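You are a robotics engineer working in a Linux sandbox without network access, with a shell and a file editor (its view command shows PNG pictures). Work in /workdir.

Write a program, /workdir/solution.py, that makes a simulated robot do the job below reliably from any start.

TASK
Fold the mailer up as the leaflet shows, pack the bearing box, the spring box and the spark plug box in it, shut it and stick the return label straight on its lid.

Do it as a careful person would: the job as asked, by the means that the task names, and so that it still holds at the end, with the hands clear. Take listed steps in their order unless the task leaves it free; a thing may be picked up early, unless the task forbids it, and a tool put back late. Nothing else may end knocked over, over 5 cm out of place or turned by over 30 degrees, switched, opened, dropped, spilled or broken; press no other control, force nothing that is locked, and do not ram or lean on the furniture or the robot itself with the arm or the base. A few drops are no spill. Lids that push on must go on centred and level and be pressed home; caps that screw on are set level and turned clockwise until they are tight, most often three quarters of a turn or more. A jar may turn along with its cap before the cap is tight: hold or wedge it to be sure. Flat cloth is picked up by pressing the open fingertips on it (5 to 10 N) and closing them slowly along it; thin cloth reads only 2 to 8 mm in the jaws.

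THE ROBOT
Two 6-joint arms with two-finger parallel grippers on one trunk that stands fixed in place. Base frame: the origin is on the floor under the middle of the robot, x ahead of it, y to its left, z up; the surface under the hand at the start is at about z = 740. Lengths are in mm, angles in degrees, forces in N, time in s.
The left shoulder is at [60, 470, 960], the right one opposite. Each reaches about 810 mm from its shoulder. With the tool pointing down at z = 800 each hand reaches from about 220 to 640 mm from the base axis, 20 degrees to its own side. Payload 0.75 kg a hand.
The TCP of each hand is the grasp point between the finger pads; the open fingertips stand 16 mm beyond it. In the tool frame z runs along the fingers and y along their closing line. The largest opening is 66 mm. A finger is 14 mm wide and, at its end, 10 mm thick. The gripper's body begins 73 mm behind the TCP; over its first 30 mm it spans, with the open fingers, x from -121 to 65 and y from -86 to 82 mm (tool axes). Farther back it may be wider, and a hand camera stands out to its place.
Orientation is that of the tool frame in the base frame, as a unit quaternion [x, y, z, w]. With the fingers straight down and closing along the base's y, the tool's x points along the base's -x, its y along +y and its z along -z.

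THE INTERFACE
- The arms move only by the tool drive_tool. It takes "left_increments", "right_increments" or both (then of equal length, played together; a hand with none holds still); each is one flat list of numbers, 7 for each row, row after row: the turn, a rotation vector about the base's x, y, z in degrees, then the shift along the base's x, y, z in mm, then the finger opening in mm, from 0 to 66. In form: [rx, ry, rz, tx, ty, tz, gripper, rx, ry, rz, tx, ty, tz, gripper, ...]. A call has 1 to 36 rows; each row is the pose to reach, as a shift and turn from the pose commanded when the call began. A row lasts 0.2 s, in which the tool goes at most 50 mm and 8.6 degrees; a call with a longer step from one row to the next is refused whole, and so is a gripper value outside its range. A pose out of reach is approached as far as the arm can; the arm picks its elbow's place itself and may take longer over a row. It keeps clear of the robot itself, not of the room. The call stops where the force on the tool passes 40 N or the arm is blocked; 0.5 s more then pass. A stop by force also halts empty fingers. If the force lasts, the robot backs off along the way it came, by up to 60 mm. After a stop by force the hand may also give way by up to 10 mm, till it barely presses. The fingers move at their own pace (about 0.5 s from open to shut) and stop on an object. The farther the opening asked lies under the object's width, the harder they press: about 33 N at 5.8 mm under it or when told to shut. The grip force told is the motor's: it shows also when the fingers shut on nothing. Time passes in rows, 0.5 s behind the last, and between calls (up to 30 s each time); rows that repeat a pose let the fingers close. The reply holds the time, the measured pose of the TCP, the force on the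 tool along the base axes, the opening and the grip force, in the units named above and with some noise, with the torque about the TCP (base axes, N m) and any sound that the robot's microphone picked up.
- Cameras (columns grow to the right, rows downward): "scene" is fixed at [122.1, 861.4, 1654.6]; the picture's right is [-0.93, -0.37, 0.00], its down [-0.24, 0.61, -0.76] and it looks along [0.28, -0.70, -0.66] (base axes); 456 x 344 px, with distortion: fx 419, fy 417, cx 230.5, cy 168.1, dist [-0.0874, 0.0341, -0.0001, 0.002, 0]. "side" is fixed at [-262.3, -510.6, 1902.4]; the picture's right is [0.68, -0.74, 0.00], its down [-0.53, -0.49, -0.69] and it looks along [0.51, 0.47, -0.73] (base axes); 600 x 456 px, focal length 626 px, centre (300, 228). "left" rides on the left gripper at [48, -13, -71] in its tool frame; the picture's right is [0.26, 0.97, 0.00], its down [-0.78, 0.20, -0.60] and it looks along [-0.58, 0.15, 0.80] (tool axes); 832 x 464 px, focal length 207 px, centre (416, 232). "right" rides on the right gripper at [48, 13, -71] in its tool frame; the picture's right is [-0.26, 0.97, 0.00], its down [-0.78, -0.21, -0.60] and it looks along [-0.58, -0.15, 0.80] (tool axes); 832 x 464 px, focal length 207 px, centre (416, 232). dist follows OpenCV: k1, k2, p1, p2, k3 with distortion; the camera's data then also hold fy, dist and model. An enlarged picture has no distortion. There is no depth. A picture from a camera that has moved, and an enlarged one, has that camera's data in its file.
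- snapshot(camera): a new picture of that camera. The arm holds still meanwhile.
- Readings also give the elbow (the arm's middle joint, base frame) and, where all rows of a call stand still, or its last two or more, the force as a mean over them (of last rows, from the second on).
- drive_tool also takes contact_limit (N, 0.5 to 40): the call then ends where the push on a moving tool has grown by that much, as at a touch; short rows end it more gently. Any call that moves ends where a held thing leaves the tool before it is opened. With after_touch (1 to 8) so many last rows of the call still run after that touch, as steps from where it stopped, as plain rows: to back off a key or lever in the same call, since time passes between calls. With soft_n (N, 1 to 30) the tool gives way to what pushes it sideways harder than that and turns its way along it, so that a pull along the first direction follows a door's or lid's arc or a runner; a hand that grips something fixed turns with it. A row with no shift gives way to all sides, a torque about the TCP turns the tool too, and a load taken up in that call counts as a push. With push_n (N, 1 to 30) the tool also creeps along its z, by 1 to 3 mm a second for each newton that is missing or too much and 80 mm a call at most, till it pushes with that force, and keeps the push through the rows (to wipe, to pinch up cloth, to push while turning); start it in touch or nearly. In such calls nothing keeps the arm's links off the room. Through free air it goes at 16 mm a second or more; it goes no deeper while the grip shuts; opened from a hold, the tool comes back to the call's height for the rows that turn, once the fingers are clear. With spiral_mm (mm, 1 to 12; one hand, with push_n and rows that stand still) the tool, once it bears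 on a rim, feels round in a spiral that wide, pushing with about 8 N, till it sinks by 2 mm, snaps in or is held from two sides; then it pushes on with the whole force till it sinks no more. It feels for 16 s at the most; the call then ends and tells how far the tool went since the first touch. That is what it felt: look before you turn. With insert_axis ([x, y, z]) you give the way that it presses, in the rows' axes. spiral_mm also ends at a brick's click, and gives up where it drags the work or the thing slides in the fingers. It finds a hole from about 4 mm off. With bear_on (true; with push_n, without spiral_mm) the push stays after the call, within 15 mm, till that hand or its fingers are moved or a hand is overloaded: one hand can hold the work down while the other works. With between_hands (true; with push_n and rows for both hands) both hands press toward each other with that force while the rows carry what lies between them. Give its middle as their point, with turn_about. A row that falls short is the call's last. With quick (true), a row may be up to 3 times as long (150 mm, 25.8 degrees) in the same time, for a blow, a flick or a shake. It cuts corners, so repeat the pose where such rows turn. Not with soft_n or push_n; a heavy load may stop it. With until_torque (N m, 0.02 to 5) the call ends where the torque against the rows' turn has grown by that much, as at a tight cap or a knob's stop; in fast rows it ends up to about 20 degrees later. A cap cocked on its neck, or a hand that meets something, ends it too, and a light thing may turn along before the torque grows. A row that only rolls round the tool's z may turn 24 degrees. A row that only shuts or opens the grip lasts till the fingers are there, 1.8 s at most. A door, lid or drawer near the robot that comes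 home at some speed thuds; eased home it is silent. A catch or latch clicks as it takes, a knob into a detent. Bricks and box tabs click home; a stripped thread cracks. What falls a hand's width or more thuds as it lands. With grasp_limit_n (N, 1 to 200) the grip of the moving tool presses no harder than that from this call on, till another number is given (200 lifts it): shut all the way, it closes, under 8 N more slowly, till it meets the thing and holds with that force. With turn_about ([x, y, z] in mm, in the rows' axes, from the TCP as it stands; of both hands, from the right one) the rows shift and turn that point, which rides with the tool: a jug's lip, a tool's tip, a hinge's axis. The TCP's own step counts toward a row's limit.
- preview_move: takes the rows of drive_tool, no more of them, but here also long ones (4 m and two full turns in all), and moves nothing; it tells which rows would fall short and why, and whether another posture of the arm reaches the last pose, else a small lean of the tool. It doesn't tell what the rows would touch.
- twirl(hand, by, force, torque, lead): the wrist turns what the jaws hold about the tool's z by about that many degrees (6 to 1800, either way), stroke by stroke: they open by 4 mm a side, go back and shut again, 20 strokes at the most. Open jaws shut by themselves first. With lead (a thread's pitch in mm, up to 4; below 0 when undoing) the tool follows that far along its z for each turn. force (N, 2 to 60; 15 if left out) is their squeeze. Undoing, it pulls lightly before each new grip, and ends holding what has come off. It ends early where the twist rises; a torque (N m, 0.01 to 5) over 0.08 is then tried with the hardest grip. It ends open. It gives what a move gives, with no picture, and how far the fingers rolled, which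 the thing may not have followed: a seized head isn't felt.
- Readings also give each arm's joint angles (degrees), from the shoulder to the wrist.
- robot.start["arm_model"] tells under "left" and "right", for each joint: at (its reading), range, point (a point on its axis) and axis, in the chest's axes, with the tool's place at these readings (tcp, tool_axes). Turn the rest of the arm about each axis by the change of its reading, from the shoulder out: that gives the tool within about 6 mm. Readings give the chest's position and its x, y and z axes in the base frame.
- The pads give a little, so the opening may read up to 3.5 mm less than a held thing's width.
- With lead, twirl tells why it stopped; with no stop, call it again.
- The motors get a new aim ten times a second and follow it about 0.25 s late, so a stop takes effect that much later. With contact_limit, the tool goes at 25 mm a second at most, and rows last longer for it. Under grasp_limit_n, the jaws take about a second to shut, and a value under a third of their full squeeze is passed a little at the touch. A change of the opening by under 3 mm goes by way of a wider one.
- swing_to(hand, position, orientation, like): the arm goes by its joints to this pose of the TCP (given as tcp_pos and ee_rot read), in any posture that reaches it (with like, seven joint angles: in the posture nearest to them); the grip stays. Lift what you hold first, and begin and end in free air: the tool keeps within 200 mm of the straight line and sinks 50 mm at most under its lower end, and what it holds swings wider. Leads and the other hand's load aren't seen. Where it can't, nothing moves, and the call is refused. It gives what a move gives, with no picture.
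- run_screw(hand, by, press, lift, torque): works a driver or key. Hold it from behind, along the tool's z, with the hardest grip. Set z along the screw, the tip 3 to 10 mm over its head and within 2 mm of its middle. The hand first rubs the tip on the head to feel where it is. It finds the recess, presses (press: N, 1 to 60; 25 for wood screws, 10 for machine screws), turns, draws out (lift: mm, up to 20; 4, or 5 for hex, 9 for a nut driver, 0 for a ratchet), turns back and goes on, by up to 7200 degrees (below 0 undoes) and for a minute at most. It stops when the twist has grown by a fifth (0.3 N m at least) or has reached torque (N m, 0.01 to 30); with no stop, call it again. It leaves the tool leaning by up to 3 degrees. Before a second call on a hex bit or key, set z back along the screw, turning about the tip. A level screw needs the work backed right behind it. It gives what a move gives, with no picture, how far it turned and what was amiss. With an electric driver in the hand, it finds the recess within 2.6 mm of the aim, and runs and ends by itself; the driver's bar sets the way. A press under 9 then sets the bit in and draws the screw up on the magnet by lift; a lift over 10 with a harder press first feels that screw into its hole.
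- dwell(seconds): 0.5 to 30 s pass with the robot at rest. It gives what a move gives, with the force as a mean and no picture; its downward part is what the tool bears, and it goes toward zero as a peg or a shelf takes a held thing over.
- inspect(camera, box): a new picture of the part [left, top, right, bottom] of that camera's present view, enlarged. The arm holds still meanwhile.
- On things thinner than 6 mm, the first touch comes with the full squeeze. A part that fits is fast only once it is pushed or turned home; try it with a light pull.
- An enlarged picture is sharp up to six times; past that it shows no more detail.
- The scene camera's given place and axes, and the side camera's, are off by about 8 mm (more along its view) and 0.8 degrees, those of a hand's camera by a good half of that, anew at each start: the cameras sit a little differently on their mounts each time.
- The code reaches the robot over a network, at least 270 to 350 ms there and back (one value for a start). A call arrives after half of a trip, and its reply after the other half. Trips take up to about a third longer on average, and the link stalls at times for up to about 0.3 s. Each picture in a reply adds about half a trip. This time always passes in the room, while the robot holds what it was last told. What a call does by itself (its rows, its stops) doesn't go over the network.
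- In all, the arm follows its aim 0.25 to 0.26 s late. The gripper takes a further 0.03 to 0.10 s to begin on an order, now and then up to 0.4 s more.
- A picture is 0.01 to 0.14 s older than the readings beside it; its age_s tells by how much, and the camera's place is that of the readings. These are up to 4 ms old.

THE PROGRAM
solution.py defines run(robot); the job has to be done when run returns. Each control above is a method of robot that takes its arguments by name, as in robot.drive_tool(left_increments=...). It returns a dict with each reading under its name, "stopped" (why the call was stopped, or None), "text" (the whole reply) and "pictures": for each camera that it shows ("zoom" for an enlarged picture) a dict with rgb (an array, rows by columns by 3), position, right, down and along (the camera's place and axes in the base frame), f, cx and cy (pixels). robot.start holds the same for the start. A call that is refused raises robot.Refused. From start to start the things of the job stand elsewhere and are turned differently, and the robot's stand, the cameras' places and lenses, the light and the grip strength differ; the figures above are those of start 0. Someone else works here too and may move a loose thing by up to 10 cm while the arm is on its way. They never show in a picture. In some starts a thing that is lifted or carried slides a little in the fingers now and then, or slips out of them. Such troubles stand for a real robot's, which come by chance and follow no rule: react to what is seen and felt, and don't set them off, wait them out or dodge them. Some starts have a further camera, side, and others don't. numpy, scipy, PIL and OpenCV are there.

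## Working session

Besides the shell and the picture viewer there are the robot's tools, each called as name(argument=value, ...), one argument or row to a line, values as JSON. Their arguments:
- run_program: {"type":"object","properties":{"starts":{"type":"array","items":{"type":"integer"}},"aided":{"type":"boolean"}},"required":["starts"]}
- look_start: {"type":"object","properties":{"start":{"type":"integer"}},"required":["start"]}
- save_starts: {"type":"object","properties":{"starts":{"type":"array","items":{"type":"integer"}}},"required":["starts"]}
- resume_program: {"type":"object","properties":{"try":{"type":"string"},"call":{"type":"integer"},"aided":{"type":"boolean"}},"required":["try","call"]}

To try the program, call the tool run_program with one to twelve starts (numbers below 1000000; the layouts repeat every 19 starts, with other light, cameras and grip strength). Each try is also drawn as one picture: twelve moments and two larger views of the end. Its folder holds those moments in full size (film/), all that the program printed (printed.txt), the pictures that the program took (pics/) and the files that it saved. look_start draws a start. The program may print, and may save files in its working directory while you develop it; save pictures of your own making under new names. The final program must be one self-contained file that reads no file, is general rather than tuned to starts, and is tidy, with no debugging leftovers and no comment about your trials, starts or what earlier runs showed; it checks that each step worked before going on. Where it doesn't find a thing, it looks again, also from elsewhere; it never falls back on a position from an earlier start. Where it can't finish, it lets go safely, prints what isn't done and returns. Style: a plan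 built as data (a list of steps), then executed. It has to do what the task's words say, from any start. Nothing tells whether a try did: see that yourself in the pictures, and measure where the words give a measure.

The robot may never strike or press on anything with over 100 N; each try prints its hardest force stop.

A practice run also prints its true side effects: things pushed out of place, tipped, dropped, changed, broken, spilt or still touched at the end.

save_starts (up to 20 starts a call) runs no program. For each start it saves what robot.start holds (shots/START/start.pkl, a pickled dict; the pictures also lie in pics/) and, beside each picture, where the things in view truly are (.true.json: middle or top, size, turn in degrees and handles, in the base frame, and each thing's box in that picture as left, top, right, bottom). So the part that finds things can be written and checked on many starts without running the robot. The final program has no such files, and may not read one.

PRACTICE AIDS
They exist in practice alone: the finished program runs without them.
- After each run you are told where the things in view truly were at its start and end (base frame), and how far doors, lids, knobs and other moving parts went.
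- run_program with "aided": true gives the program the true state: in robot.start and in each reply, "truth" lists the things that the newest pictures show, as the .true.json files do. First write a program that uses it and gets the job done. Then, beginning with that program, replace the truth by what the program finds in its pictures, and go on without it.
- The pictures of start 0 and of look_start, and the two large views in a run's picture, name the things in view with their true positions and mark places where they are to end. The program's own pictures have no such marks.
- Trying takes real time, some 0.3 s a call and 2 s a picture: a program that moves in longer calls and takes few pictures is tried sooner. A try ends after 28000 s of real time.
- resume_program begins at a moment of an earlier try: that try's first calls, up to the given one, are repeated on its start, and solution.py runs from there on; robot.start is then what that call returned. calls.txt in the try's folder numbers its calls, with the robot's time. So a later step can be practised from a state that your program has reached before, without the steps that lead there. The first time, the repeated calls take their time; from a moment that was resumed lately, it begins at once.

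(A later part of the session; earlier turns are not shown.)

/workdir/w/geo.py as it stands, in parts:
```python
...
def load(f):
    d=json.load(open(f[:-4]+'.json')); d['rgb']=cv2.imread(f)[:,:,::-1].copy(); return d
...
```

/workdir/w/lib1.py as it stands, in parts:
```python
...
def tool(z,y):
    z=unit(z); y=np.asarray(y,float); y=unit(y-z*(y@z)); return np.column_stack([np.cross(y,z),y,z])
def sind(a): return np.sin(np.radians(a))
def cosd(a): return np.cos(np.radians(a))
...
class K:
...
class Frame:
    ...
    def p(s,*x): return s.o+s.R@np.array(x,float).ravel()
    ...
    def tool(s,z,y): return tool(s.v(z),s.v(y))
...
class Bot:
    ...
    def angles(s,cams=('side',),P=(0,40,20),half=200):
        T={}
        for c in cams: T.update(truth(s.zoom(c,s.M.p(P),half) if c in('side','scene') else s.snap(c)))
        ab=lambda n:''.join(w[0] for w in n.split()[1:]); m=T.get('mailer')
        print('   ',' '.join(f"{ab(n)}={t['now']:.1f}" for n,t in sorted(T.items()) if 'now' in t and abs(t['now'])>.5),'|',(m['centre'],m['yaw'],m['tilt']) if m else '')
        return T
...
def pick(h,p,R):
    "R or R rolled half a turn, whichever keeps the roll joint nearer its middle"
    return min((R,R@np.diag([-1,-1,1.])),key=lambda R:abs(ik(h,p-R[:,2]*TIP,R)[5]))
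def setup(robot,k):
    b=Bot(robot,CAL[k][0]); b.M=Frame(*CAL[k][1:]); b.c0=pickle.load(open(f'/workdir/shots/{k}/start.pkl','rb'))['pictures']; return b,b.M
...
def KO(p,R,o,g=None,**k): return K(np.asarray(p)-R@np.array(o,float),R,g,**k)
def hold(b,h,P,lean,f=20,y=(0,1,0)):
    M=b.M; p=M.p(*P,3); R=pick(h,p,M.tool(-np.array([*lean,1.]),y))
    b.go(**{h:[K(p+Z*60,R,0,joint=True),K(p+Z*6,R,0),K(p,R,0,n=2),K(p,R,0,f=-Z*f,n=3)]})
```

run_program(
  starts=[0],
  aided=true,
)

```text
start 0: the program ran to its end; ended at 109 s after 296 calls; force stops 0; side effects: none; picture: runs/019_start0/film.png
truly, at the start (base frame, mm): mailer middle [374.0, -22.0, 741.0], turned -84.0 degrees; bearing box middle [595.0, 392.0, 749.0], turned -48.0 degrees; mailer inside top [378.0, -21.0, 743.0], turned -84.0 degrees; spring box middle [424.0, 280.0, 749.0], turned 48.0 degrees; spark plug box middle [605.0, 232.0, 751.0], turned 101.0 degrees; return label middle [554.0, -312.0, 815.0], turned -120.0 degrees; mailer front wall middle [287.0, -30.0, 741.0], turned to 0.0 degrees (shut 90.0, open 0.0); mailer right outer wall middle [388.0, -156.0, 741.0], turned to -0.0 degrees (shut 90.0, open 0.0); mailer right front ear middle [300.0, -155.0, 741.0], turned to -0.0 degrees (shut 90.0, open 0.0); mailer right wall top middle [391.0, -191.0, 741.0], turned to 0.0 degrees (shut 90.0, open 0.0); mailer back wall middle [462.0, -13.0, 741.0], turned to -0.0 degrees (shut 90.0, open 0.0); mailer right back ear middle [473.0, -138.0, 741.0], turned to 0.0 degrees (shut 90.0, open 0.0); mailer right inner wall middle [394.0, -225.0, 741.0], turned to 0.0 degrees (shut 90.0, open 0.0); mailer left front ear middle [276.0, 94.0, 741.0], turned to -0.0 degrees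 (shut 90.0, open 0.0); mailer left outer wall middle [361.0, 113.0, 741.0], turned to -0.0 degrees (shut 90.0, open 0.0); mailer left back ear middle [448.0, 111.0, 741.0], turned to 0.0 degrees (shut 90.0, open 0.0)
truly, at the end (base frame, mm): mailer middle [374.0, -22.0, 741.0], turned -84.0 degrees; bearing box middle [595.0, 392.0, 749.0], turned -48.0 degrees; mailer inside top [378.0, -21.0, 743.0], turned -84.0 degrees; spring box middle [424.0, 280.0, 749.0], turned 48.0 degrees; spark plug box middle [605.0, 232.0, 751.0], turned 101.0 degrees; return label middle [554.0, -312.0, 815.0], turned -120.0 degrees; mailer front wall middle [287.0, -30.0, 741.0], turned to 0.0 degrees (shut 90.0, open 0.0); mailer right front ear middle [300.0, -155.0, 741.0], turned to -0.0 degrees (shut 90.0, open 0.0); mailer left front ear middle [276.0, 94.0, 741.0], turned to -0.0 degrees (shut 90.0, open 0.0); mailer right outer wall middle [388.0, -156.0, 741.0], turned to -0.0 degrees (shut 90.0, open 0.0); mailer left outer wall middle [361.0, 113.0, 741.0], turned to -0.0 degrees (shut 90.0, open 0.0); mailer right wall top middle [391.0, -191.0, 741.0], turned to 0.0 degrees (shut 90.0, open 0.0); mailer left wall top middle [357.0, 147.0, 741.0], turned to 0.0 degrees (shut 90.0, open 0.0); mailer right inner wall middle [394.0, -225.0, 741.0], turned to 0.0 degrees (shut 90.0, open 0.0); mailer back wall middle [462.0, -13.0, 741.0], turned to -0.0 degrees (shut 90.0, open 0.0); mailer left inner wall middle [354.0, 181.0, 741.0], turned to 0.0 degrees (shut 90.0, open 0.0)
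truly, parts that move: mailer front wall turns from 90 (shut) to 0 (open) degrees: 0 at the start, 0 to 0 on the way, 0 at the end; mailer right outer wall turns from 90 (shut) to 0 (open) degrees: -0 at the start, -0 to -0 on the way, -0 at the end; mailer right front ear turns from 90 (shut) to 0 (open) degrees: -0 at the start, -0 to -0 on the way, -0 at the end; mailer right wall top turns from 90 (shut) to 0 (open) degrees: 0 at the start, 0 to 0 on the way, 0 at the end; mailer back wall turns from 90 (shut) to 0 (open) degrees: -0 at the start, -0 to -0 on the way, -0 at the end; mailer right back ear turns from 90 (shut) to 0 (open) degrees: 0 at the start, 0 to 0 on the way, 0 at the end; mailer right inner wall turns from 90 (shut) to 0 (open) degrees: 0 at the start, 0 to 0 on the way, 0 at the end; mailer left front ear turns from 90 (shut) to 0 (open) degrees: -0 at the start, -0 to -0 on the way, -0 at the end
t7 r p[ 200.8  -48.8 1000.6] e[0.8 1.2 0.6] F[-2.5 -9.   0.1] g0.1
t8 r p[ 200.7  -49.4 1000.6] e[0.7 0.6 0.6] F[-0.2 -1.7 -0.5] g0.1
t59 r p[ 199.9  -50.8 1005.1] e[-0.1 -0.8  5.1] F[ 7.  18.4 -6.5] g59.9
t60 r p[ 199.9  -50.8 1005.1] e[-0.1 -0.8  5.1] F[ 7.  18.4 -6.5] g59.9
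```

```bash
cd /workdir && cat > w/t.py <<'E'
import pickle,re,collections,glob
o=pickle.load(open(sorted(glob.glob('runs/*/probe.pkl'))[-1],'rb')); T=collections.OrderedDict()
for kind,g,a,roll,R,t in o:
    m=re.findall(r'row (\d): (.*?); short by ([\d.]+) mm and ([\d.]+)',t)
    s='-' if not m else (m[0][2] if m[0][0]==('4' if kind=='hull' else '3') and 'body' in m[0][1] else '?'+m[0][0]+m[0][1][8:12])
    T.setdefault((kind,g,a if kind=='hull' else roll),[]).append(s)
for k,v in T.items(): print(k,' '.join(x.replace('.0','') for x in v))
E
python3 w/t.py
```

```text
('hull', 0, 0) 38
('hull', 0, 15) 39 38 40 38 39 41 41 39 38 40 38 39
('hull', 0, 30) 40 40 41 41 40 42 42 40 41 41 40 40
('hull', 0, 45) 41 43 43 43 43 43 43 43 43 43 43 41
('hull', 0, 60) 79 58 59 59 52 43 43 52 61 59 60 79
('hull', 0, 75) ?1can' ?1can' ?1can' ?1can' ?1can' ?1can' ?1can' ?1can' ?1can' ?1can' ?1can' ?1can'
('hull', 0, 90) ?1can' ?1can' ?1can' ?1can' ?1can' ?1can' ?1can' ?1can' ?1can' ?1can' ?1can' ?1can'
('side', 0, 0) 47 47 47 47 53 61 61 63 64 103 114 120
('side', 0, 45) 47 47 47 47 55 64 64 73 73 76 108 108
('side', 0, 90) 47 47 47 47 47 55 55 64 66 66 97 105
('side', 0, 135) 50 50 50 50 55 66 66 75 75 95 109 113
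('side', 0, 175) 49 49 49 49 55 64 64 66 67 109 122 127
('side', 0, -90) 47 47 47 47 47 58 58 64 66 66 67 76
('hull', 60, 0) 38
('hull', 60, 15) 42 43 48 45 44 42 42 44 45 48 43 42
('hull', 60, 30) 44 51 56 56 50 46 46 50 56 56 51 44
('hull', 60, 45) 47 57 65 64 59 50 50 59 64 65 57 47
('hull', 60, 60) 79 66 72 71 64 49 49 64 71 72 66 79
('hull', 60, 75) ?1can' ?1can' ?1can' ?1can' ?1can' ?1can' ?1can' ?1can' ?1can' ?1can' ?1can' ?1can'
('hull', 60, 90) ?1can' ?1can' ?1can' ?1can' ?1can' ?1can' ?1can' ?1can' ?1can' ?1can' ?1can' ?1can'
('side', 60, 0) 78 78 78 78 85 92 92 94 95 103 114 120
('side', 60, 45) 72 72 72 72 77 85 85 94 96 96 108 108
('side', 60, 90) 47 47 47 47 47 55 55 64 66 66 97 105
('side', 60, 135) 73 73 73 73 77 87 87 97 97 97 109 113
('side', 60, 175) 79 79 79 79 85 96 96 97 97 109 122 127
('side', 60, -90) 47 47 47 47 47 58 58 64 66 66 67 76
```

```bash
cd /workdir && cat > w/exp.py <<'E'
def run(robot):
    b,M=setup(robot,0)
    hp=np.array([-35.,22,3])
    hold(b,'left',hp[:2],(-.6,.05),f=28,y=(0,1,0))
    H=np.array([55.,-56.5,1.5]); u=np.array([0,-1.,0]); r=63
    s=np.sign(pick('right',M.p(H),M.tool(-Z,u))[:,1]@M.v(u))
    def pose(rr,a,Ft=0,C=0,dz=0,**k):
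        d=u*cosd(a)+Z*sind(a); n=Z*cosd(a)-u*sind(a); t=np.interp(a,[0,60,120],[-10,-10,5]); sd=np.interp(a,[0,30,90],[0,0,.3])
        R=M.tool(-u*sind(t)-Z*cosd(t)-[sd,0,0],u*s); f=M.v(Ft*n-C*d)
        return KO(M.p(H+d*rr-n*1.5+Z*dz),R,(0,-s*9,0),0,f=f,**k),K(M.p(hp),f=-Z*28-f*[.8,.8,0],**k)
    def go(L): b.go(right=[p[0] for p in L],left=[p[1] for p in L])
    b.go(right=[pose(r+10,0,dz=40,joint=True)[0],pose(r+10,0,dz=6)[0],pose(r+10,0,n=3)[0]])
    go([pose(r+2,0,n=3),pose(r,0,0,12,n=4)])
    Ft=lambda a: min(a*.32,8)
    for A in ((3,7,12,18,24),(32,40,50,60),(70,80,90),(100,110,120),(130,140)):
        go([pose(r,a,Ft(a),12,n=2) for a in A]); b.angles()
    go([pose(r+2,a,n=2) for a in (130,115,100)]+[pose(r+20,95,n=2)]); b.angles()
    b.last=robot.dwell(seconds=20); b.angles()
E
cat w/lib1.py w/exp.py > solution.py
```

```text
(no output)
```

run_program(
  starts=[0],
  aided=true,
)

```text
start 0: the program ran to its end; ended at 64 s after 20 calls; force stops 0; side effects: return box is still touched; picture: runs/020_start0/film.png
truly, at the start (base frame, mm): mailer middle [374.0, -22.0, 741.0], turned -84.0 degrees; bearing box middle [595.0, 392.0, 749.0], turned -48.0 degrees; mailer inside top [378.0, -21.0, 743.0], turned -84.0 degrees; spring box middle [424.0, 280.0, 749.0], turned 48.0 degrees; spark plug box middle [605.0, 232.0, 751.0], turned 101.0 degrees; return label middle [554.0, -312.0, 815.0], turned -120.0 degrees; mailer front wall middle [287.0, -30.0, 741.0], turned to 0.0 degrees (shut 90.0, open 0.0); mailer right outer wall middle [388.0, -156.0, 741.0], turned to -0.0 degrees (shut 90.0, open 0.0); mailer right front ear middle [300.0, -155.0, 741.0], turned to -0.0 degrees (shut 90.0, open 0.0); mailer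 right wall top middle [391.0, -191.0, 741.0], turned to 0.0 degrees (shut 90.0, open 0.0); mailer back wall middle [462.0, -13.0, 741.0], turned to -0.0 degrees (shut 90.0, open 0.0); mailer right back ear middle [473.0, -138.0, 741.0], turned to 0.0 degrees (shut 90.0, open 0.0); mailer right inner wall middle [394.0, -225.0, 741.0], turned to 0.0 degrees (shut 90.0, open 0.0); mailer left front ear middle [276.0, 94.0, 741.0], turned to -0.0 degrees (shut 90.0, open 0.0); mailer left outer wall middle [361.0, 113.0, 741.0], turned to -0.0 degrees (shut 90.0, open 0.0); mailer left back ear middle [448.0, 111.0, 741.0], turned to 0.0 degrees (shut 90.0, open 0.0)
truly, at the end (base frame, mm): mailer middle [375.0, -22.0, 741.0], turned -84.0 degrees; bearing box middle [595.0, 392.0, 749.0], turned -48.0 degrees; mailer inside top [378.0, -22.0, 743.0], turned -84.0 degrees; spring box middle [424.0, 280.0, 749.0], turned 48.0 degrees; spark plug box middle [605.0, 232.0, 751.0], turned 101.0 degrees; return label middle [554.0, -312.0, 815.0], turned -120.0 degrees; mailer back wall middle [462.0, -13.0, 741.0], turned to 0.0 degrees (shut 90.0, open 0.0); mailer left outer wall middle [361.0, 112.0, 741.0], turned to 0.0 degrees (shut 90.0, open 0.0); mailer left back ear middle [448.0, 111.0, 742.0], turned to 0.0 degrees (shut 90.0, open 0.0); mailer front wall middle [287.0, -31.0, 742.0], turned to 0.0 degrees (shut 90.0, open 0.0); mailer right front ear middle [301.0, -155.0, 742.0], turned to 0.0 degrees (shut 90.0, open 0.0); mailer left wall top middle [358.0, 147.0, 742.0], turned to -0.0 degrees (shut 90.0, open 0.0); mailer left front ear middle [276.0, 94.0, 742.0], turned to 0.0 degrees (shut 90.0, open 0.0); mailer right outer wall middle [388.0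, -156.0, 741.0], turned to 0.0 degrees (shut 90.0, open 0.0); mailer lid middle [548.0, -5.0, 742.0], turned to -0.0 degrees (shut 90.0, open 0.0); mailer right wall top middle [391.0, -191.0, 742.0], turned to -0.0 degrees (shut 90.0, open 0.0)
truly, parts that move: mailer front wall turns from 90 (shut) to 0 (open) degrees: 0 at the start, 0 to 0 on the way, 0 at the end; mailer right outer wall turns from 90 (shut) to 0 (open) degrees: -0 at the start, -0 to -0 on the way, 0 at the end; mailer right front ear turns from 90 (shut) to 0 (open) degrees: -0 at the start, -0 to -0 on the way, 0 at the end; mailer right wall top turns from 90 (shut) to 0 (open) degrees: 0 at the start, 0 to 0 on the way, -0 at the end; mailer back wall turns from 90 (shut) to 0 (open) degrees: -0 at the start, -0 to -0 on the way, 0 at the end; mailer right back ear turns from 90 (shut) to 0 (open) degrees: 0 at the start, 0 to 0 on the way, 0 at the end; mailer right inner wall turns from 90 (shut) to 0 (open) degrees: 0 at the start, 0 to 0 on the way, 0 at the end; mailer left front ear turns from 90 (shut) to 0 (open) degrees: -0 at the start, -0 to -0 on the way, 0 at the end
t15 l p[-31.6  21.3   5.1] e[ 3.4 -0.7  2.1] F[ -7.6  -2.2 -25.4] g0.1
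t23 r p[  54.6 -140.3    1.4] e[-0.4 -1.9 -0.2] F[ 4.9 -1.1  3.7] g0.0
t26 l p[-31.4  21.    5.2] e[ 3.6 -1.   2.2] F[ -4.4  -9.9 -27. ] g0.1
t26 r p[  59.  -114.3    5.5] e[ 4.  14.1  3.9] F[-10.4   7.8  -9.7] g0.0
t28 l p[-31.4  20.9   5.2] e[ 3.6 -1.1  2.2] F[ -3.8 -11.2 -27.4] g0.1
t28 r p[  59.8 -105.4   32.7] e[ 4.8 18.2  5.4] F[ 3.2 -2.   1.8] g0.0
     | ([375.0, -22.0, 741.0], -84.0, 0)
t32 l p[-31.7  20.9   5.3] e[ 3.3 -1.1  2.3] F[ -4.4 -10.7 -27.2] g0.1
t32 r p[ 63.3 -84.8  54.1] e[ 8.1 13.3 -2.7] F[-0.3  0.4  0. ] g0.0
     | ([374.0, -22.0, 741.0], -84.0, 0)
t34 l p[-32.   20.8   5.5] e[ 3.  -1.2  2.5] F[ -3.3  -5.8 -28.4] g0.1
t34 r p[ 62.5 -61.7  56. ] e[ 7.4  5.3 -8.8] F[ 6.8 -5.6  4.3] g0.0
     | ([374.0, -22.0, 741.0], -84.0, 0)
t37 l p[-32.1  20.9   5.6] e[ 2.9 -1.1  2.6] F[ -2.3   0.6 -29.1] g0.1
t37 r p[ 60.9 -39.7  40.7] e[  6.1  -4.4 -15.4] F[-0.7  1.1  0.2] g0.0
     | ([374.0, -22.0, 741.0], -84.0, 0)
t39 l p[-32.5  21.    5.7] e[ 2.5 -1.   2.7] F[ -6.6   2.  -27.1] g0.1
t39 r p[ 58.2 -29.2  25.2] e[  3.4 -11.  -17.2] F[ 5.2 -3.2  3.6] g0.0
     | ([374.0, -22.0, 741.0], -84.0, 0)
t42 l p[-32.4  21.    5.4] e[ 2.6 -1.   2.4] F[ -6.4  -1.4 -26.7] g0.1
t42 r p[ 54.3 -59.8  84.1] e[-0.8 -0.  -0.3] F[ 1.8 -1.7  1.8] g0.0
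     | ([375.0, -22.0, 741.0], -84.0, 0)
     | ([375.0, -22.0, 741.0], -84.0, 0)
```

```bash
cd /workdir && python3 - <<'E'
s=open('w/exp.py').read()
s=s.replace("""pose(r+10,0,n=3)[0]])""","""pose(r+8,0,n=2)[0],pose(r+8,0,-6,n=2)[0]])""").replace("go([pose(r+2,0,n=3),pose(r,0,0,12,n=4)])","go([pose(r,0,-6,6,n=4),pose(r,0,-6,14,n=3)])")
s=s.replace("for A in ((3,7,","for A in ((0,3,7,")
open('w/exp.py','w').write(s)
E
cat w/lib1.py w/exp.py > solution.py; cat > w/p.sh <<'E'
#!/bin/bash
cd /workdir; cat $(ls -d runs/* | tail -1)/printed.txt
E
chmod +x w/p.sh
```

```text
(no output)
```

run_program(
  starts=[0],
  aided=true,
)

```text
start 0: the program ran to its end; ended at 64 s after 20 calls; force stops 0; side effects: return box is still touched; picture: runs/021_start0/film.png
truly, at the start (base frame, mm): mailer middle [374.0, -22.0, 741.0], turned -84.0 degrees; bearing box middle [595.0, 392.0, 749.0], turned -48.0 degrees; mailer inside top [378.0, -21.0, 743.0], turned -84.0 degrees; spring box middle [424.0, 280.0, 749.0], turned 48.0 degrees; spark plug box middle [605.0, 232.0, 751.0], turned 101.0 degrees; return label middle [554.0, -312.0, 815.0], turned -120.0 degrees; mailer front wall middle [287.0, -30.0, 741.0], turned to 0.0 degrees (shut 90.0, open 0.0); mailer right outer wall middle [388.0, -156.0, 741.0], turned to -0.0 degrees (shut 90.0, open 0.0); mailer right front ear middle [300.0, -155.0, 741.0], turned to -0.0 degrees (shut 90.0, open 0.0); mailer right wall top middle [391.0, -191.0, 741.0], turned to 0.0 degrees (shut 90.0, open 0.0); mailer back wall middle [462.0, -13.0, 741.0], turned to -0.0 degrees (shut 90.0, open 0.0); mailer right back ear middle [473.0, -138.0, 741.0], turned to 0.0 degrees (shut 90.0, open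 0.0); mailer right inner wall middle [394.0, -225.0, 741.0], turned to 0.0 degrees (shut 90.0, open 0.0); mailer left front ear middle [276.0, 94.0, 741.0], turned to -0.0 degrees (shut 90.0, open 0.0); mailer left outer wall middle [361.0, 113.0, 741.0], turned to -0.0 degrees (shut 90.0, open 0.0); mailer left back ear middle [448.0, 111.0, 741.0], turned to 0.0 degrees (shut 90.0, open 0.0)
truly, at the end (base frame, mm): mailer middle [376.0, -22.0, 741.0], turned -83.0 degrees; bearing box middle [595.0, 392.0, 749.0], turned -48.0 degrees; mailer inside top [380.0, -22.0, 743.0], turned -83.0 degrees; spring box middle [424.0, 280.0, 749.0], turned 48.0 degrees; spark plug box middle [605.0, 232.0, 751.0], turned 101.0 degrees; return label middle [554.0, -312.0, 815.0], turned -120.0 degrees; mailer back wall middle [464.0, -12.0, 741.0], turned to 0.0 degrees (shut 90.0, open 0.0); mailer front wall middle [311.0, -30.0, 771.0], turned to 73.2 degrees (shut 90.0, open 0.0); mailer left outer wall middle [360.0, 112.0, 742.0], turned to 0.2 degrees (shut 90.0, open 0.0); mailer right front ear middle [326.0, -154.0, 770.0], turned to -0.9 degrees (shut 90.0, open 0.0); mailer left back ear middle [448.0, 112.0, 742.0], turned to 0.0 degrees (shut 90.0, open 0.0); mailer left front ear middle [297.0, 94.0, 770.0], turned to -0.9 degrees (shut 90.0, open 0.0); mailer left wall top middle [356.0, 146.0, 742.0], turned to -0.0 degrees (shut 90.0, open 0.0); mailer right outer wall middle [392.0, -156.0, 742.0], turned to 0.1 degrees (shut 90.0, open 0.0); mailer lid middle [550.0, -2.0, 742.0], turned to -0.0 degrees (shut 90.0, open 0.0); mailer left inner wall middle [352.0, 180.0, 742.0], turned to -0.0 degrees (shut 90.0, open 0.0)
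truly, parts that move: mailer front wall turns from 90 (shut) to 0 (open) degrees: 0 at the start, 0 to 139.8 on the way, 73.2 at the end; mailer right outer wall turns from 90 (shut) to 0 (open) degrees: -0 at the start, -0 to 0.3 on the way, 0.1 at the end; mailer right front ear turns from 90 (shut) to 0 (open) degrees: -0 at the start, -9.3 to -0 on the way, -0.9 at the end; mailer right wall top turns from 90 (shut) to 0 (open) degrees: 0 at the start, 0 to 0 on the way, -0 at the end; mailer back wall turns from 90 (shut) to 0 (open) degrees: -0 at the start, -0 to 0.1 on the way, 0 at the end; mailer right back ear turns from 90 (shut) to 0 (open) degrees: 0 at the start, 0 to 0 on the way, 0 at the end; mailer right inner wall turns from 90 (shut) to 0 (open) degrees: 0 at the start, 0 to 0 on the way, 0 at the end; mailer left front ear turns from 90 (shut) to 0 (open) degrees: -0 at the start, -9.3 to -0 on the way, -0.9 at the end
t15 l p[-31.6  21.3   5.1] e[ 3.4 -0.7  2.1] F[ -7.6  -2.2 -25.4] g0.1
t23 r p[  54.  -137.5    1.2] e[-1.  -1.2 -0.3] F[-3.5  2.6 -8.4] g0.0
t26 l p[-31.4  21.2   5.1] e[ 3.6 -0.8  2.1] F[ -8.1 -13.7 -25. ] g0.1
t26 r p[  56.9 -126.1    1.2] e[ 1.9  2.3 -0.4] F[ 0.4 11.8 -4.6] g0.0
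t29 l p[-31.4  21.6   5.2] e[ 3.6 -0.4  2.2] F[ -6.5 -13.  -25.8] g0.1
t29 r p[  58.3 -120.3   26.6] e[ 3.3  3.2 -0.8] F[-0.5  9.6  4.5] g0.0
    fw=23.9 | ([376.0, -23.0, 741.0], -83.0, 0)
t32 l p[-31.6  21.7   5.2] e[ 3.4 -0.3  2.2] F[ -4.9 -11.4 -26.6] g0.1
t32 r p[ 58.7 -92.7  57. ] e[3.4 5.4 0.1] F[-3.8 10.8 -7.8] g0.0
    fw=61.6 | ([376.0, -23.0, 741.0], -83.0, 0)
t34 l p[-31.8  21.6   5.5] e[ 3.2 -0.4  2.5] F[ -7.5  -8.5 -26. ] g0.1
t34 r p[ 57.8 -61.7  65.1] e[2.7 5.3 0.2] F[ 2.   1.6 -9.4] g0.0
    fw=91.1 | ([376.0, -23.0, 741.0], -83.0, 0)
t37 l p[-32.1  21.8   5.4] e[ 2.9 -0.2  2.4] F[ -6.3  -1.4 -27.2] g0.1
t37 r p[ 58.4 -39.3  44.6] e[  3.7  -4.  -11.5] F[ 8.7 -6.2  2.1] g0.0
    fw=120.1 | ([376.0, -23.0, 741.0], -83.0, 0)
t39 l p[-32.4  21.9   5.7] e[ 2.6 -0.1  2.7] F[ -5.1   2.6 -27.7] g0.1
t39 r p[ 57.6 -26.6  32.7] e[ 2.8 -8.4 -9.7] F[ -6.8   6.2 -11.6] g0.0
    fw=139.8 lfe=-9.3 rfe=-9.3 | ([376.0, -22.0, 741.0], -83.0, 0)
t42 l p[-32.3  22.    5.5] e[ 2.7 -0.   2.5] F[ -7.9  -2.7 -25.7] g0.1
t42 r p[ 54.  -60.2  84.6] e[-1.  -0.4  0.1] F[ 6.4 -4.2  3.1] g0.0
    fw=73.2 lfe=-0.9 rfe=-0.9 | ([376.0, -22.0, 741.0], -83.0, 0)
    fw=73.2 lfe=-0.9 rfe=-0.9 | ([376.0, -22.0, 741.0], -83.0, 0)
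```

```bash
cd /workdir
tail -5 runs/021_start0/calls.txt; cat > w/exp.py <<'E'
def run(robot):
    b,M=setup(robot,0); M.o=M.p(0,2,0)
    H=np.array([55.,-56.5,1.5]); u=np.array([0,-1.,0])
    s=np.sign(pick('right',M.p(H),M.tool(-Z,u))[:,1]@M.v(u))
    b.go(left=[K(M.p(-35,22,3),n=3),K(M.p(-45,22,12),n=2),K(M.p(-60,40,12),n=2),K(M.p(-60,40,3),n=2),K(M.p(-60,40,3),f=-Z*25,n=3)])
    def pose(rr,a,Ft=0,**k):
        d=u*cosd(a)+Z*sind(a); n=Z*cosd(a)-u*sind(a); t=np.interp(a,[60,180],[25,5])
        R=M.tool(-u*sind(t)-Z*cosd(t)-[.3,0,0],u*s)
        return KO(M.p(H+d*rr-n*1.5),R,(0,-s*9,0),0,f=M.v(Ft*n),**k)
    b.go(right=[pose(95,65),pose(75,55),pose(48,55)])
    for amax,wait in ((120,0),(140,15),(160,0),(160,20),(178,0)):
        print('==',amax,wait)
        for A in ((75,90,105),np.linspace(105,amax,6)):
            b.go(right=[pose(48,a,np.clip((a-70)*.12,0,9),n=2) for a in A]); print(M.R.T@b.last['right_force'])
        if wait: b.last=robot.dwell(seconds=wait)
        b.angles()
        for A in (np.linspace(amax,105,6),(90,75,60)):
            b.go(right=[pose(48,a,np.clip((a-70)*.12,0,9),n=1) for a in A]); print(M.R.T@b.last['right_force'])
        b.angles()
E
(echo "RESUME=('021_start0',18)"; cat w/lib1.py w/exp.py) > solution.py
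```

```text
16 39.6 s inspect
17 42.2 s drive_tool
18 42.5 s inspect
19 63.5 s dwell
20 63.9 s inspect
```

resume_program(
  try="021_start0",
  call=18,
  aided=true,
)

```text
start 0: the program crashed; ended at 130 s after 30 calls; force stops 1, the hardest at 40 N; side effects: return box front is still touched; picture: runs/022_start0/film.png
truly, at the start (base frame, mm): mailer middle [374.0, -22.0, 741.0], turned -84.0 degrees; bearing box middle [595.0, 392.0, 749.0], turned -48.0 degrees; mailer inside top [378.0, -21.0, 743.0], turned -84.0 degrees; spring box middle [424.0, 280.0, 749.0], turned 48.0 degrees; spark plug box middle [605.0, 232.0, 751.0], turned 101.0 degrees; return label middle [554.0, -312.0, 815.0], turned -120.0 degrees; mailer front wall middle [287.0, -30.0, 741.0], turned to 0.0 degrees (shut 90.0, open 0.0); mailer right outer wall middle [388.0, -156.0, 741.0], turned to -0.0 degrees (shut 90.0, open 0.0); mailer right front ear middle [300.0, -155.0, 741.0], turned to -0.0 degrees (shut 90.0, open 0.0); mailer right wall top middle [391.0, -191.0, 741.0], turned to 0.0 degrees (shut 90.0, open 0.0); mailer back wall middle [462.0, -13.0, 741.0], turned to -0.0 degrees (shut 90.0, open 0.0); mailer right back ear middle [473.0, -138.0, 741.0], turned to 0.0 degrees (shut 90.0, open 0.0); mailer right inner wall middle [394.0, -225.0, 741.0], turned to 0.0 degrees (shut 90.0, open 0.0); mailer left front ear middle [276.0, 94.0, 741.0], turned to -0.0 degrees (shut 90.0, open 0.0); mailer left outer wall middle [361.0, 113.0, 741.0], turned to -0.0 degrees (shut 90.0, open 0.0); mailer left back ear middle [448.0, 111.0, 741.0], turned to 0.0 degrees (shut 90.0, open 0.0)
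truly, at the end (base frame, mm): mailer middle [383.0, -22.0, 741.0], turned -82.0 degrees; bearing box middle [595.0, 392.0, 749.0], turned -48.0 degrees; mailer inside top [387.0, -21.0, 743.0], turned -82.0 degrees; spring box middle [424.0, 280.0, 749.0], turned 48.0 degrees; spark plug box middle [605.0, 232.0, 751.0], turned 101.0 degrees; return label middle [554.0, -312.0, 815.0], turned -120.0 degrees; mailer right front ear middle [362.0, -135.0, 775.0], turned to -69.0 degrees (shut 90.0, open 0.0); mailer front wall middle [355.0, -26.0, 753.0], turned to 157.8 degrees (shut 90.0, open 0.0); mailer left back ear middle [450.0, 115.0, 742.0], turned to 0.3 degrees (shut 90.0, open 0.0); mailer left outer wall middle [363.0, 112.0, 742.0], turned to 0.5 degrees (shut 90.0, open 0.0); mailer back wall middle [470.0, -9.0, 742.0], turned to 0.2 degrees (shut 90.0, open 0.0); mailer right outer wall middle [402.0, -155.0, 742.0], turned to 0.5 degrees (shut 90.0, open 0.0); mailer left front ear middle [330.0, 81.0, 775.0], turned to -69.0 degrees (shut 90.0, open 0.0); mailer left wall top middle [358.0, 146.0, 742.0], turned to 0.0 degrees (shut 90.0, open 0.0); mailer right back ear middle [487.0, -133.0, 742.0], turned to 0.2 degrees (shut 90.0, open 0.0); mailer left inner wall middle [353.0, 180.0, 742.0], turned to -0.0 degrees (shut 90.0, open 0.0)
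truly, parts that move: mailer front wall turns from 90 (shut) to 0 (open) degrees: 0 at the start, 0 to 158.8 on the way, 157.8 at the end; mailer right outer wall turns from 90 (shut) to 0 (open) degrees: -0 at the start, -0 to 0.5 on the way, 0.5 at the end; mailer right front ear turns from 90 (shut) to 0 (open) degrees: -0 at the start, -71.1 to -0 on the way, -69 at the end; mailer right wall top turns from 90 (shut) to 0 (open) degrees: 0 at the start, -0.1 to 0 on the way, -0.1 at the end; mailer back wall turns from 90 (shut) to 0 (open) degrees: -0 at the start, -0 to 0.2 on the way, 0.2 at the end; mailer right back ear turns from 90 (shut) to 0 (open) degrees: 0 at the start, 0 to 0.2 on the way, 0.2 at the end; mailer right inner wall turns from 90 (shut) to 0 (open) degrees: 0 at the start, 0 to 0 on the way, 0 at the end; mailer left front ear turns from 90 (shut) to 0 (open) degrees: -0 at the start, -71.1 to -0 on the way, -69 at the end
53.8 -89.3  37.2] e[-0.1  0.8 -1.7] F[ 9.6 -9.4  8.6] g0.0
[-1.5  1.8  0.8]
    fw=73.0 lfe=-1.0 rfe=-1.0 | ([377.0, -23.0, 741.0], -83.0, 0)
== 140 15
t59 r p[ 53.9 -54.   46.9] e[-0.3  0.2  1.1] F[-3.5  6.8 -4.2] g0.0
[ 3.5 -7.   0.8]
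t63 r p[ 54.  -28.3  33.3] e[-0.5  1.2  1.4] F[-0.3  6.1 -7.9] g0.0
[ 2.9 -8.9  8.3]
    fw=139.1 lfe=-8.7 rfe=-8.7 | ([378.0, -23.0, 741.0], -83.0, 0)
t81 r p[ 54.8 -50.7  47. ] e[0.6 3.4 1.2] F[ 0.2 -0.8 -0.2] g0.0
[-5.4  4.5 -2.6]
t82 r p[ 52.5 -88.7  39.8] e[-1.4  1.4  0.9] F[ 5.7 -6.7  3.4] g0.0
[-1.4 -0.5  1.6]
    fw=82.5 lfe=-0.9 rfe=-0.9 | ([378.0, -23.0, 741.0], -83.0, 0)
== 160 0
t85 r p[ 54.1 -53.   47.4] e[-0.2  1.2  1.6] F[-4.   5.8 -4.5] g0.0
[ 4.2 -6.   2. ]
t88 r p[ 53.9 -21.4  26.3] e[-0.7 -0.5  8.1] F[-11.7  13.5 -24.8] g0.0
[ 12.3 -15.1  22. ]
    fw=148.9 lfe=-32.5 rfe=-32.5 | ([378.0, -23.0, 741.0], -83.0, 0)
t91 r p[ 55.5 -49.3  47.1] e[1.3 4.8 1.3] F[ 5.2 -5.8  3. ] g0.0
[-4.3  4.9 -2.4]
t92 r p[ 53.2 -90.7  38.8] e[-0.6 -0.7 -0. ] F[ 0.8 -1.8  0.3] g0.0
[-2.4  0.4  0.2]
    fw=86.3 lfe=-20.6 rfe=-20.6 | ([378.0, -23.0, 741.0], -83.0, 0)
== 160 20
t95 r p[ 53.5 -52.1  46.7] e[-0.7  2.   0.9] F[ 5.4 -3.6  2.7] g0.0
[ 4.2 -5.8  2.5]
t98 r p[ 54.3 -20.5  22.6] e[-0.4  0.3  4.5] F[  0.2   1.7 -12.5] g0.0
[  9.2 -12.8  17.3]
    fw=158.8 lfe=-71.1 rfe=-71.1 | ([378.0, -23.0, 741.0], -83.0, 0)
t122 r p[ 54.4 -49.2  47.7] e[0.2 5.  1.9] F[ 7.8 -7.7  4.1] g0.0
[-5.2  5.5 -3.9]
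t123 r p[ 52.6 -89.8  38.9] e[-1.2  0.3  0. ] F[ 6.3 -6.7  4.2] g0.0
[-2.4  1.1 -0.2]
    fw=95.1 lfe=-40.3 rfe=-40.3 | ([378.0, -23.0, 741.0], -83.0, 0)
== 178 0
t126 r p[ 54.9 -51.5  46.9] e[0.6 2.6 1.1] F[ 1.7 -1.2  0.2] g0.0
[ 4.8 -4.4  2.5]
Traceback (most recent call last):
  File "solution.py", line 184, in run
    b.go(right=[pose(48,a,np.clip((a-70)*.12,0,9),n=2) for a in A]); print(M.R.T@b.last['right_force'])
    ~~~~^^^^^^^^^^^^^^^^^^^^^^^^^^^^^^^^^^^^^^^^^^^^^^^^^^^^^^^^^^^
  File "solution.py", line 125, in go
    if s.last['stopped']: raise RuntimeError(s.last['stopped'])
                          ^^^^^^^^^^^^^^^^^^^^^^^^^^^^^^^^^^^^^
RuntimeError: stopped in row 12 (right hand): the force on the tool passed its limit at 40 N (the readings are from after the stop); the commanded pose is now the measured one
```

```bash
cd /workdir
cat > w/t.py <<'E'
import json,glob,numpy as np
for k in range(19):
    T={}
    for f in glob.glob(f'shots/{k}/pics/*.true.json'):
        for t in json.load(open(f))['things']: T[t['name']]=t
    g=lambda n:(f"{T[n]['centre'][0]:.0f},{T[n]['centre'][1]:.0f},{T[n]['yaw']:.0f}" if n in T else '-').ljust(15)
    print(str(k).ljust(3),*[g(n) for n in ('mailer','return label','bearing box','spring box','spark plug box')],[n for n in T if not n.startswith('mailer') and 'box' not in n and n!='return label'],{n:T[n]['size'] for n in T if 'box' in n or 'label' in n or n=='mailer'} if k in(0,7) else '')
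E
python3 w/t.py
```

```text
0   374,-22,-84     554,-312,-120   595,392,-48     424,280,48      605,232,101     [] {'mailer': [206.0, 113.0, 3.0], 'bearing box': [54.0, 54.0, 19.0], 'spring box': [75.0, 46.0, 18.0], 'spark plug box': [88.0, 24.0, 22.0], 'return label': [70.0, 80.0, 0.0]}
1   310,23,-80      598,-316,-78    428,274,-46     553,358,2       565,244,173     [] 
2   342,-66,-107    635,-400,-129   541,364,-149    575,189,-44     460,235,104     [] 
3   281,66,-81      402,-305,-61    438,456,-156    596,275,117     418,329,-141    [] 
4   346,52,-113     436,-357,-66    511,381,169     602,274,-28     310,335,-79     [] 
5   465,20,106      440,-383,-73    551,372,-24     332,302,6       670,286,-102    [] 
6   350,54,-74      469,-239,-91    527,413,84      377,371,9       436,281,-114    [] 
7   341,-58,-72     500,-309,-90    378,350,80      603,205,-155    318,221,16      [] {'mailer': [206.0, 113.0, 3.0], 'bearing box': [54.0, 54.0, 19.0], 'spring box': [75.0, 46.0, 18.0], 'spark plug box': [88.0, 24.0, 22.0], 'return label': [70.0, 80.0, 0.0]}
8   330,39,-86      451,-312,-82    405,373,-7      446,529,155     294,346,39      [] 
9   279,47,-91      451,-361,-86    337,500,116     511,237,-91     479,423,7       [] 
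10  357,-96,-59     602,-296,-93    501,156,104     437,379,136     444,259,20      [] 
11  246,-76,-119    454,-435,-50    331,279,108     352,372,-70     444,228,161     [] 
12  317,3,-93       517,-401,-120   303,391,-157    586,172,45      491,305,15      [] 
13  329,16,-89      452,-254,-103   503,439,165     468,249,-161    594,366,-113    [] 
14  368,41,-100     590,-357,-81    742,273,-8      505,355,-138    387,374,79      [] 
15  443,-13,72      596,-289,-100   290,376,149     511,294,-65     377,242,160     [] 
16  350,-137,-94    480,-356,-91    463,213,100     658,266,122     309,340,-133    [] 
17  353,51,-76      576,-278,-108   294,352,91      506,366,135     387,300,-41     [] 
18  283,-32,-73     314,-453,-83    305,370,-114    391,259,-121    497,241,178     [] 
```

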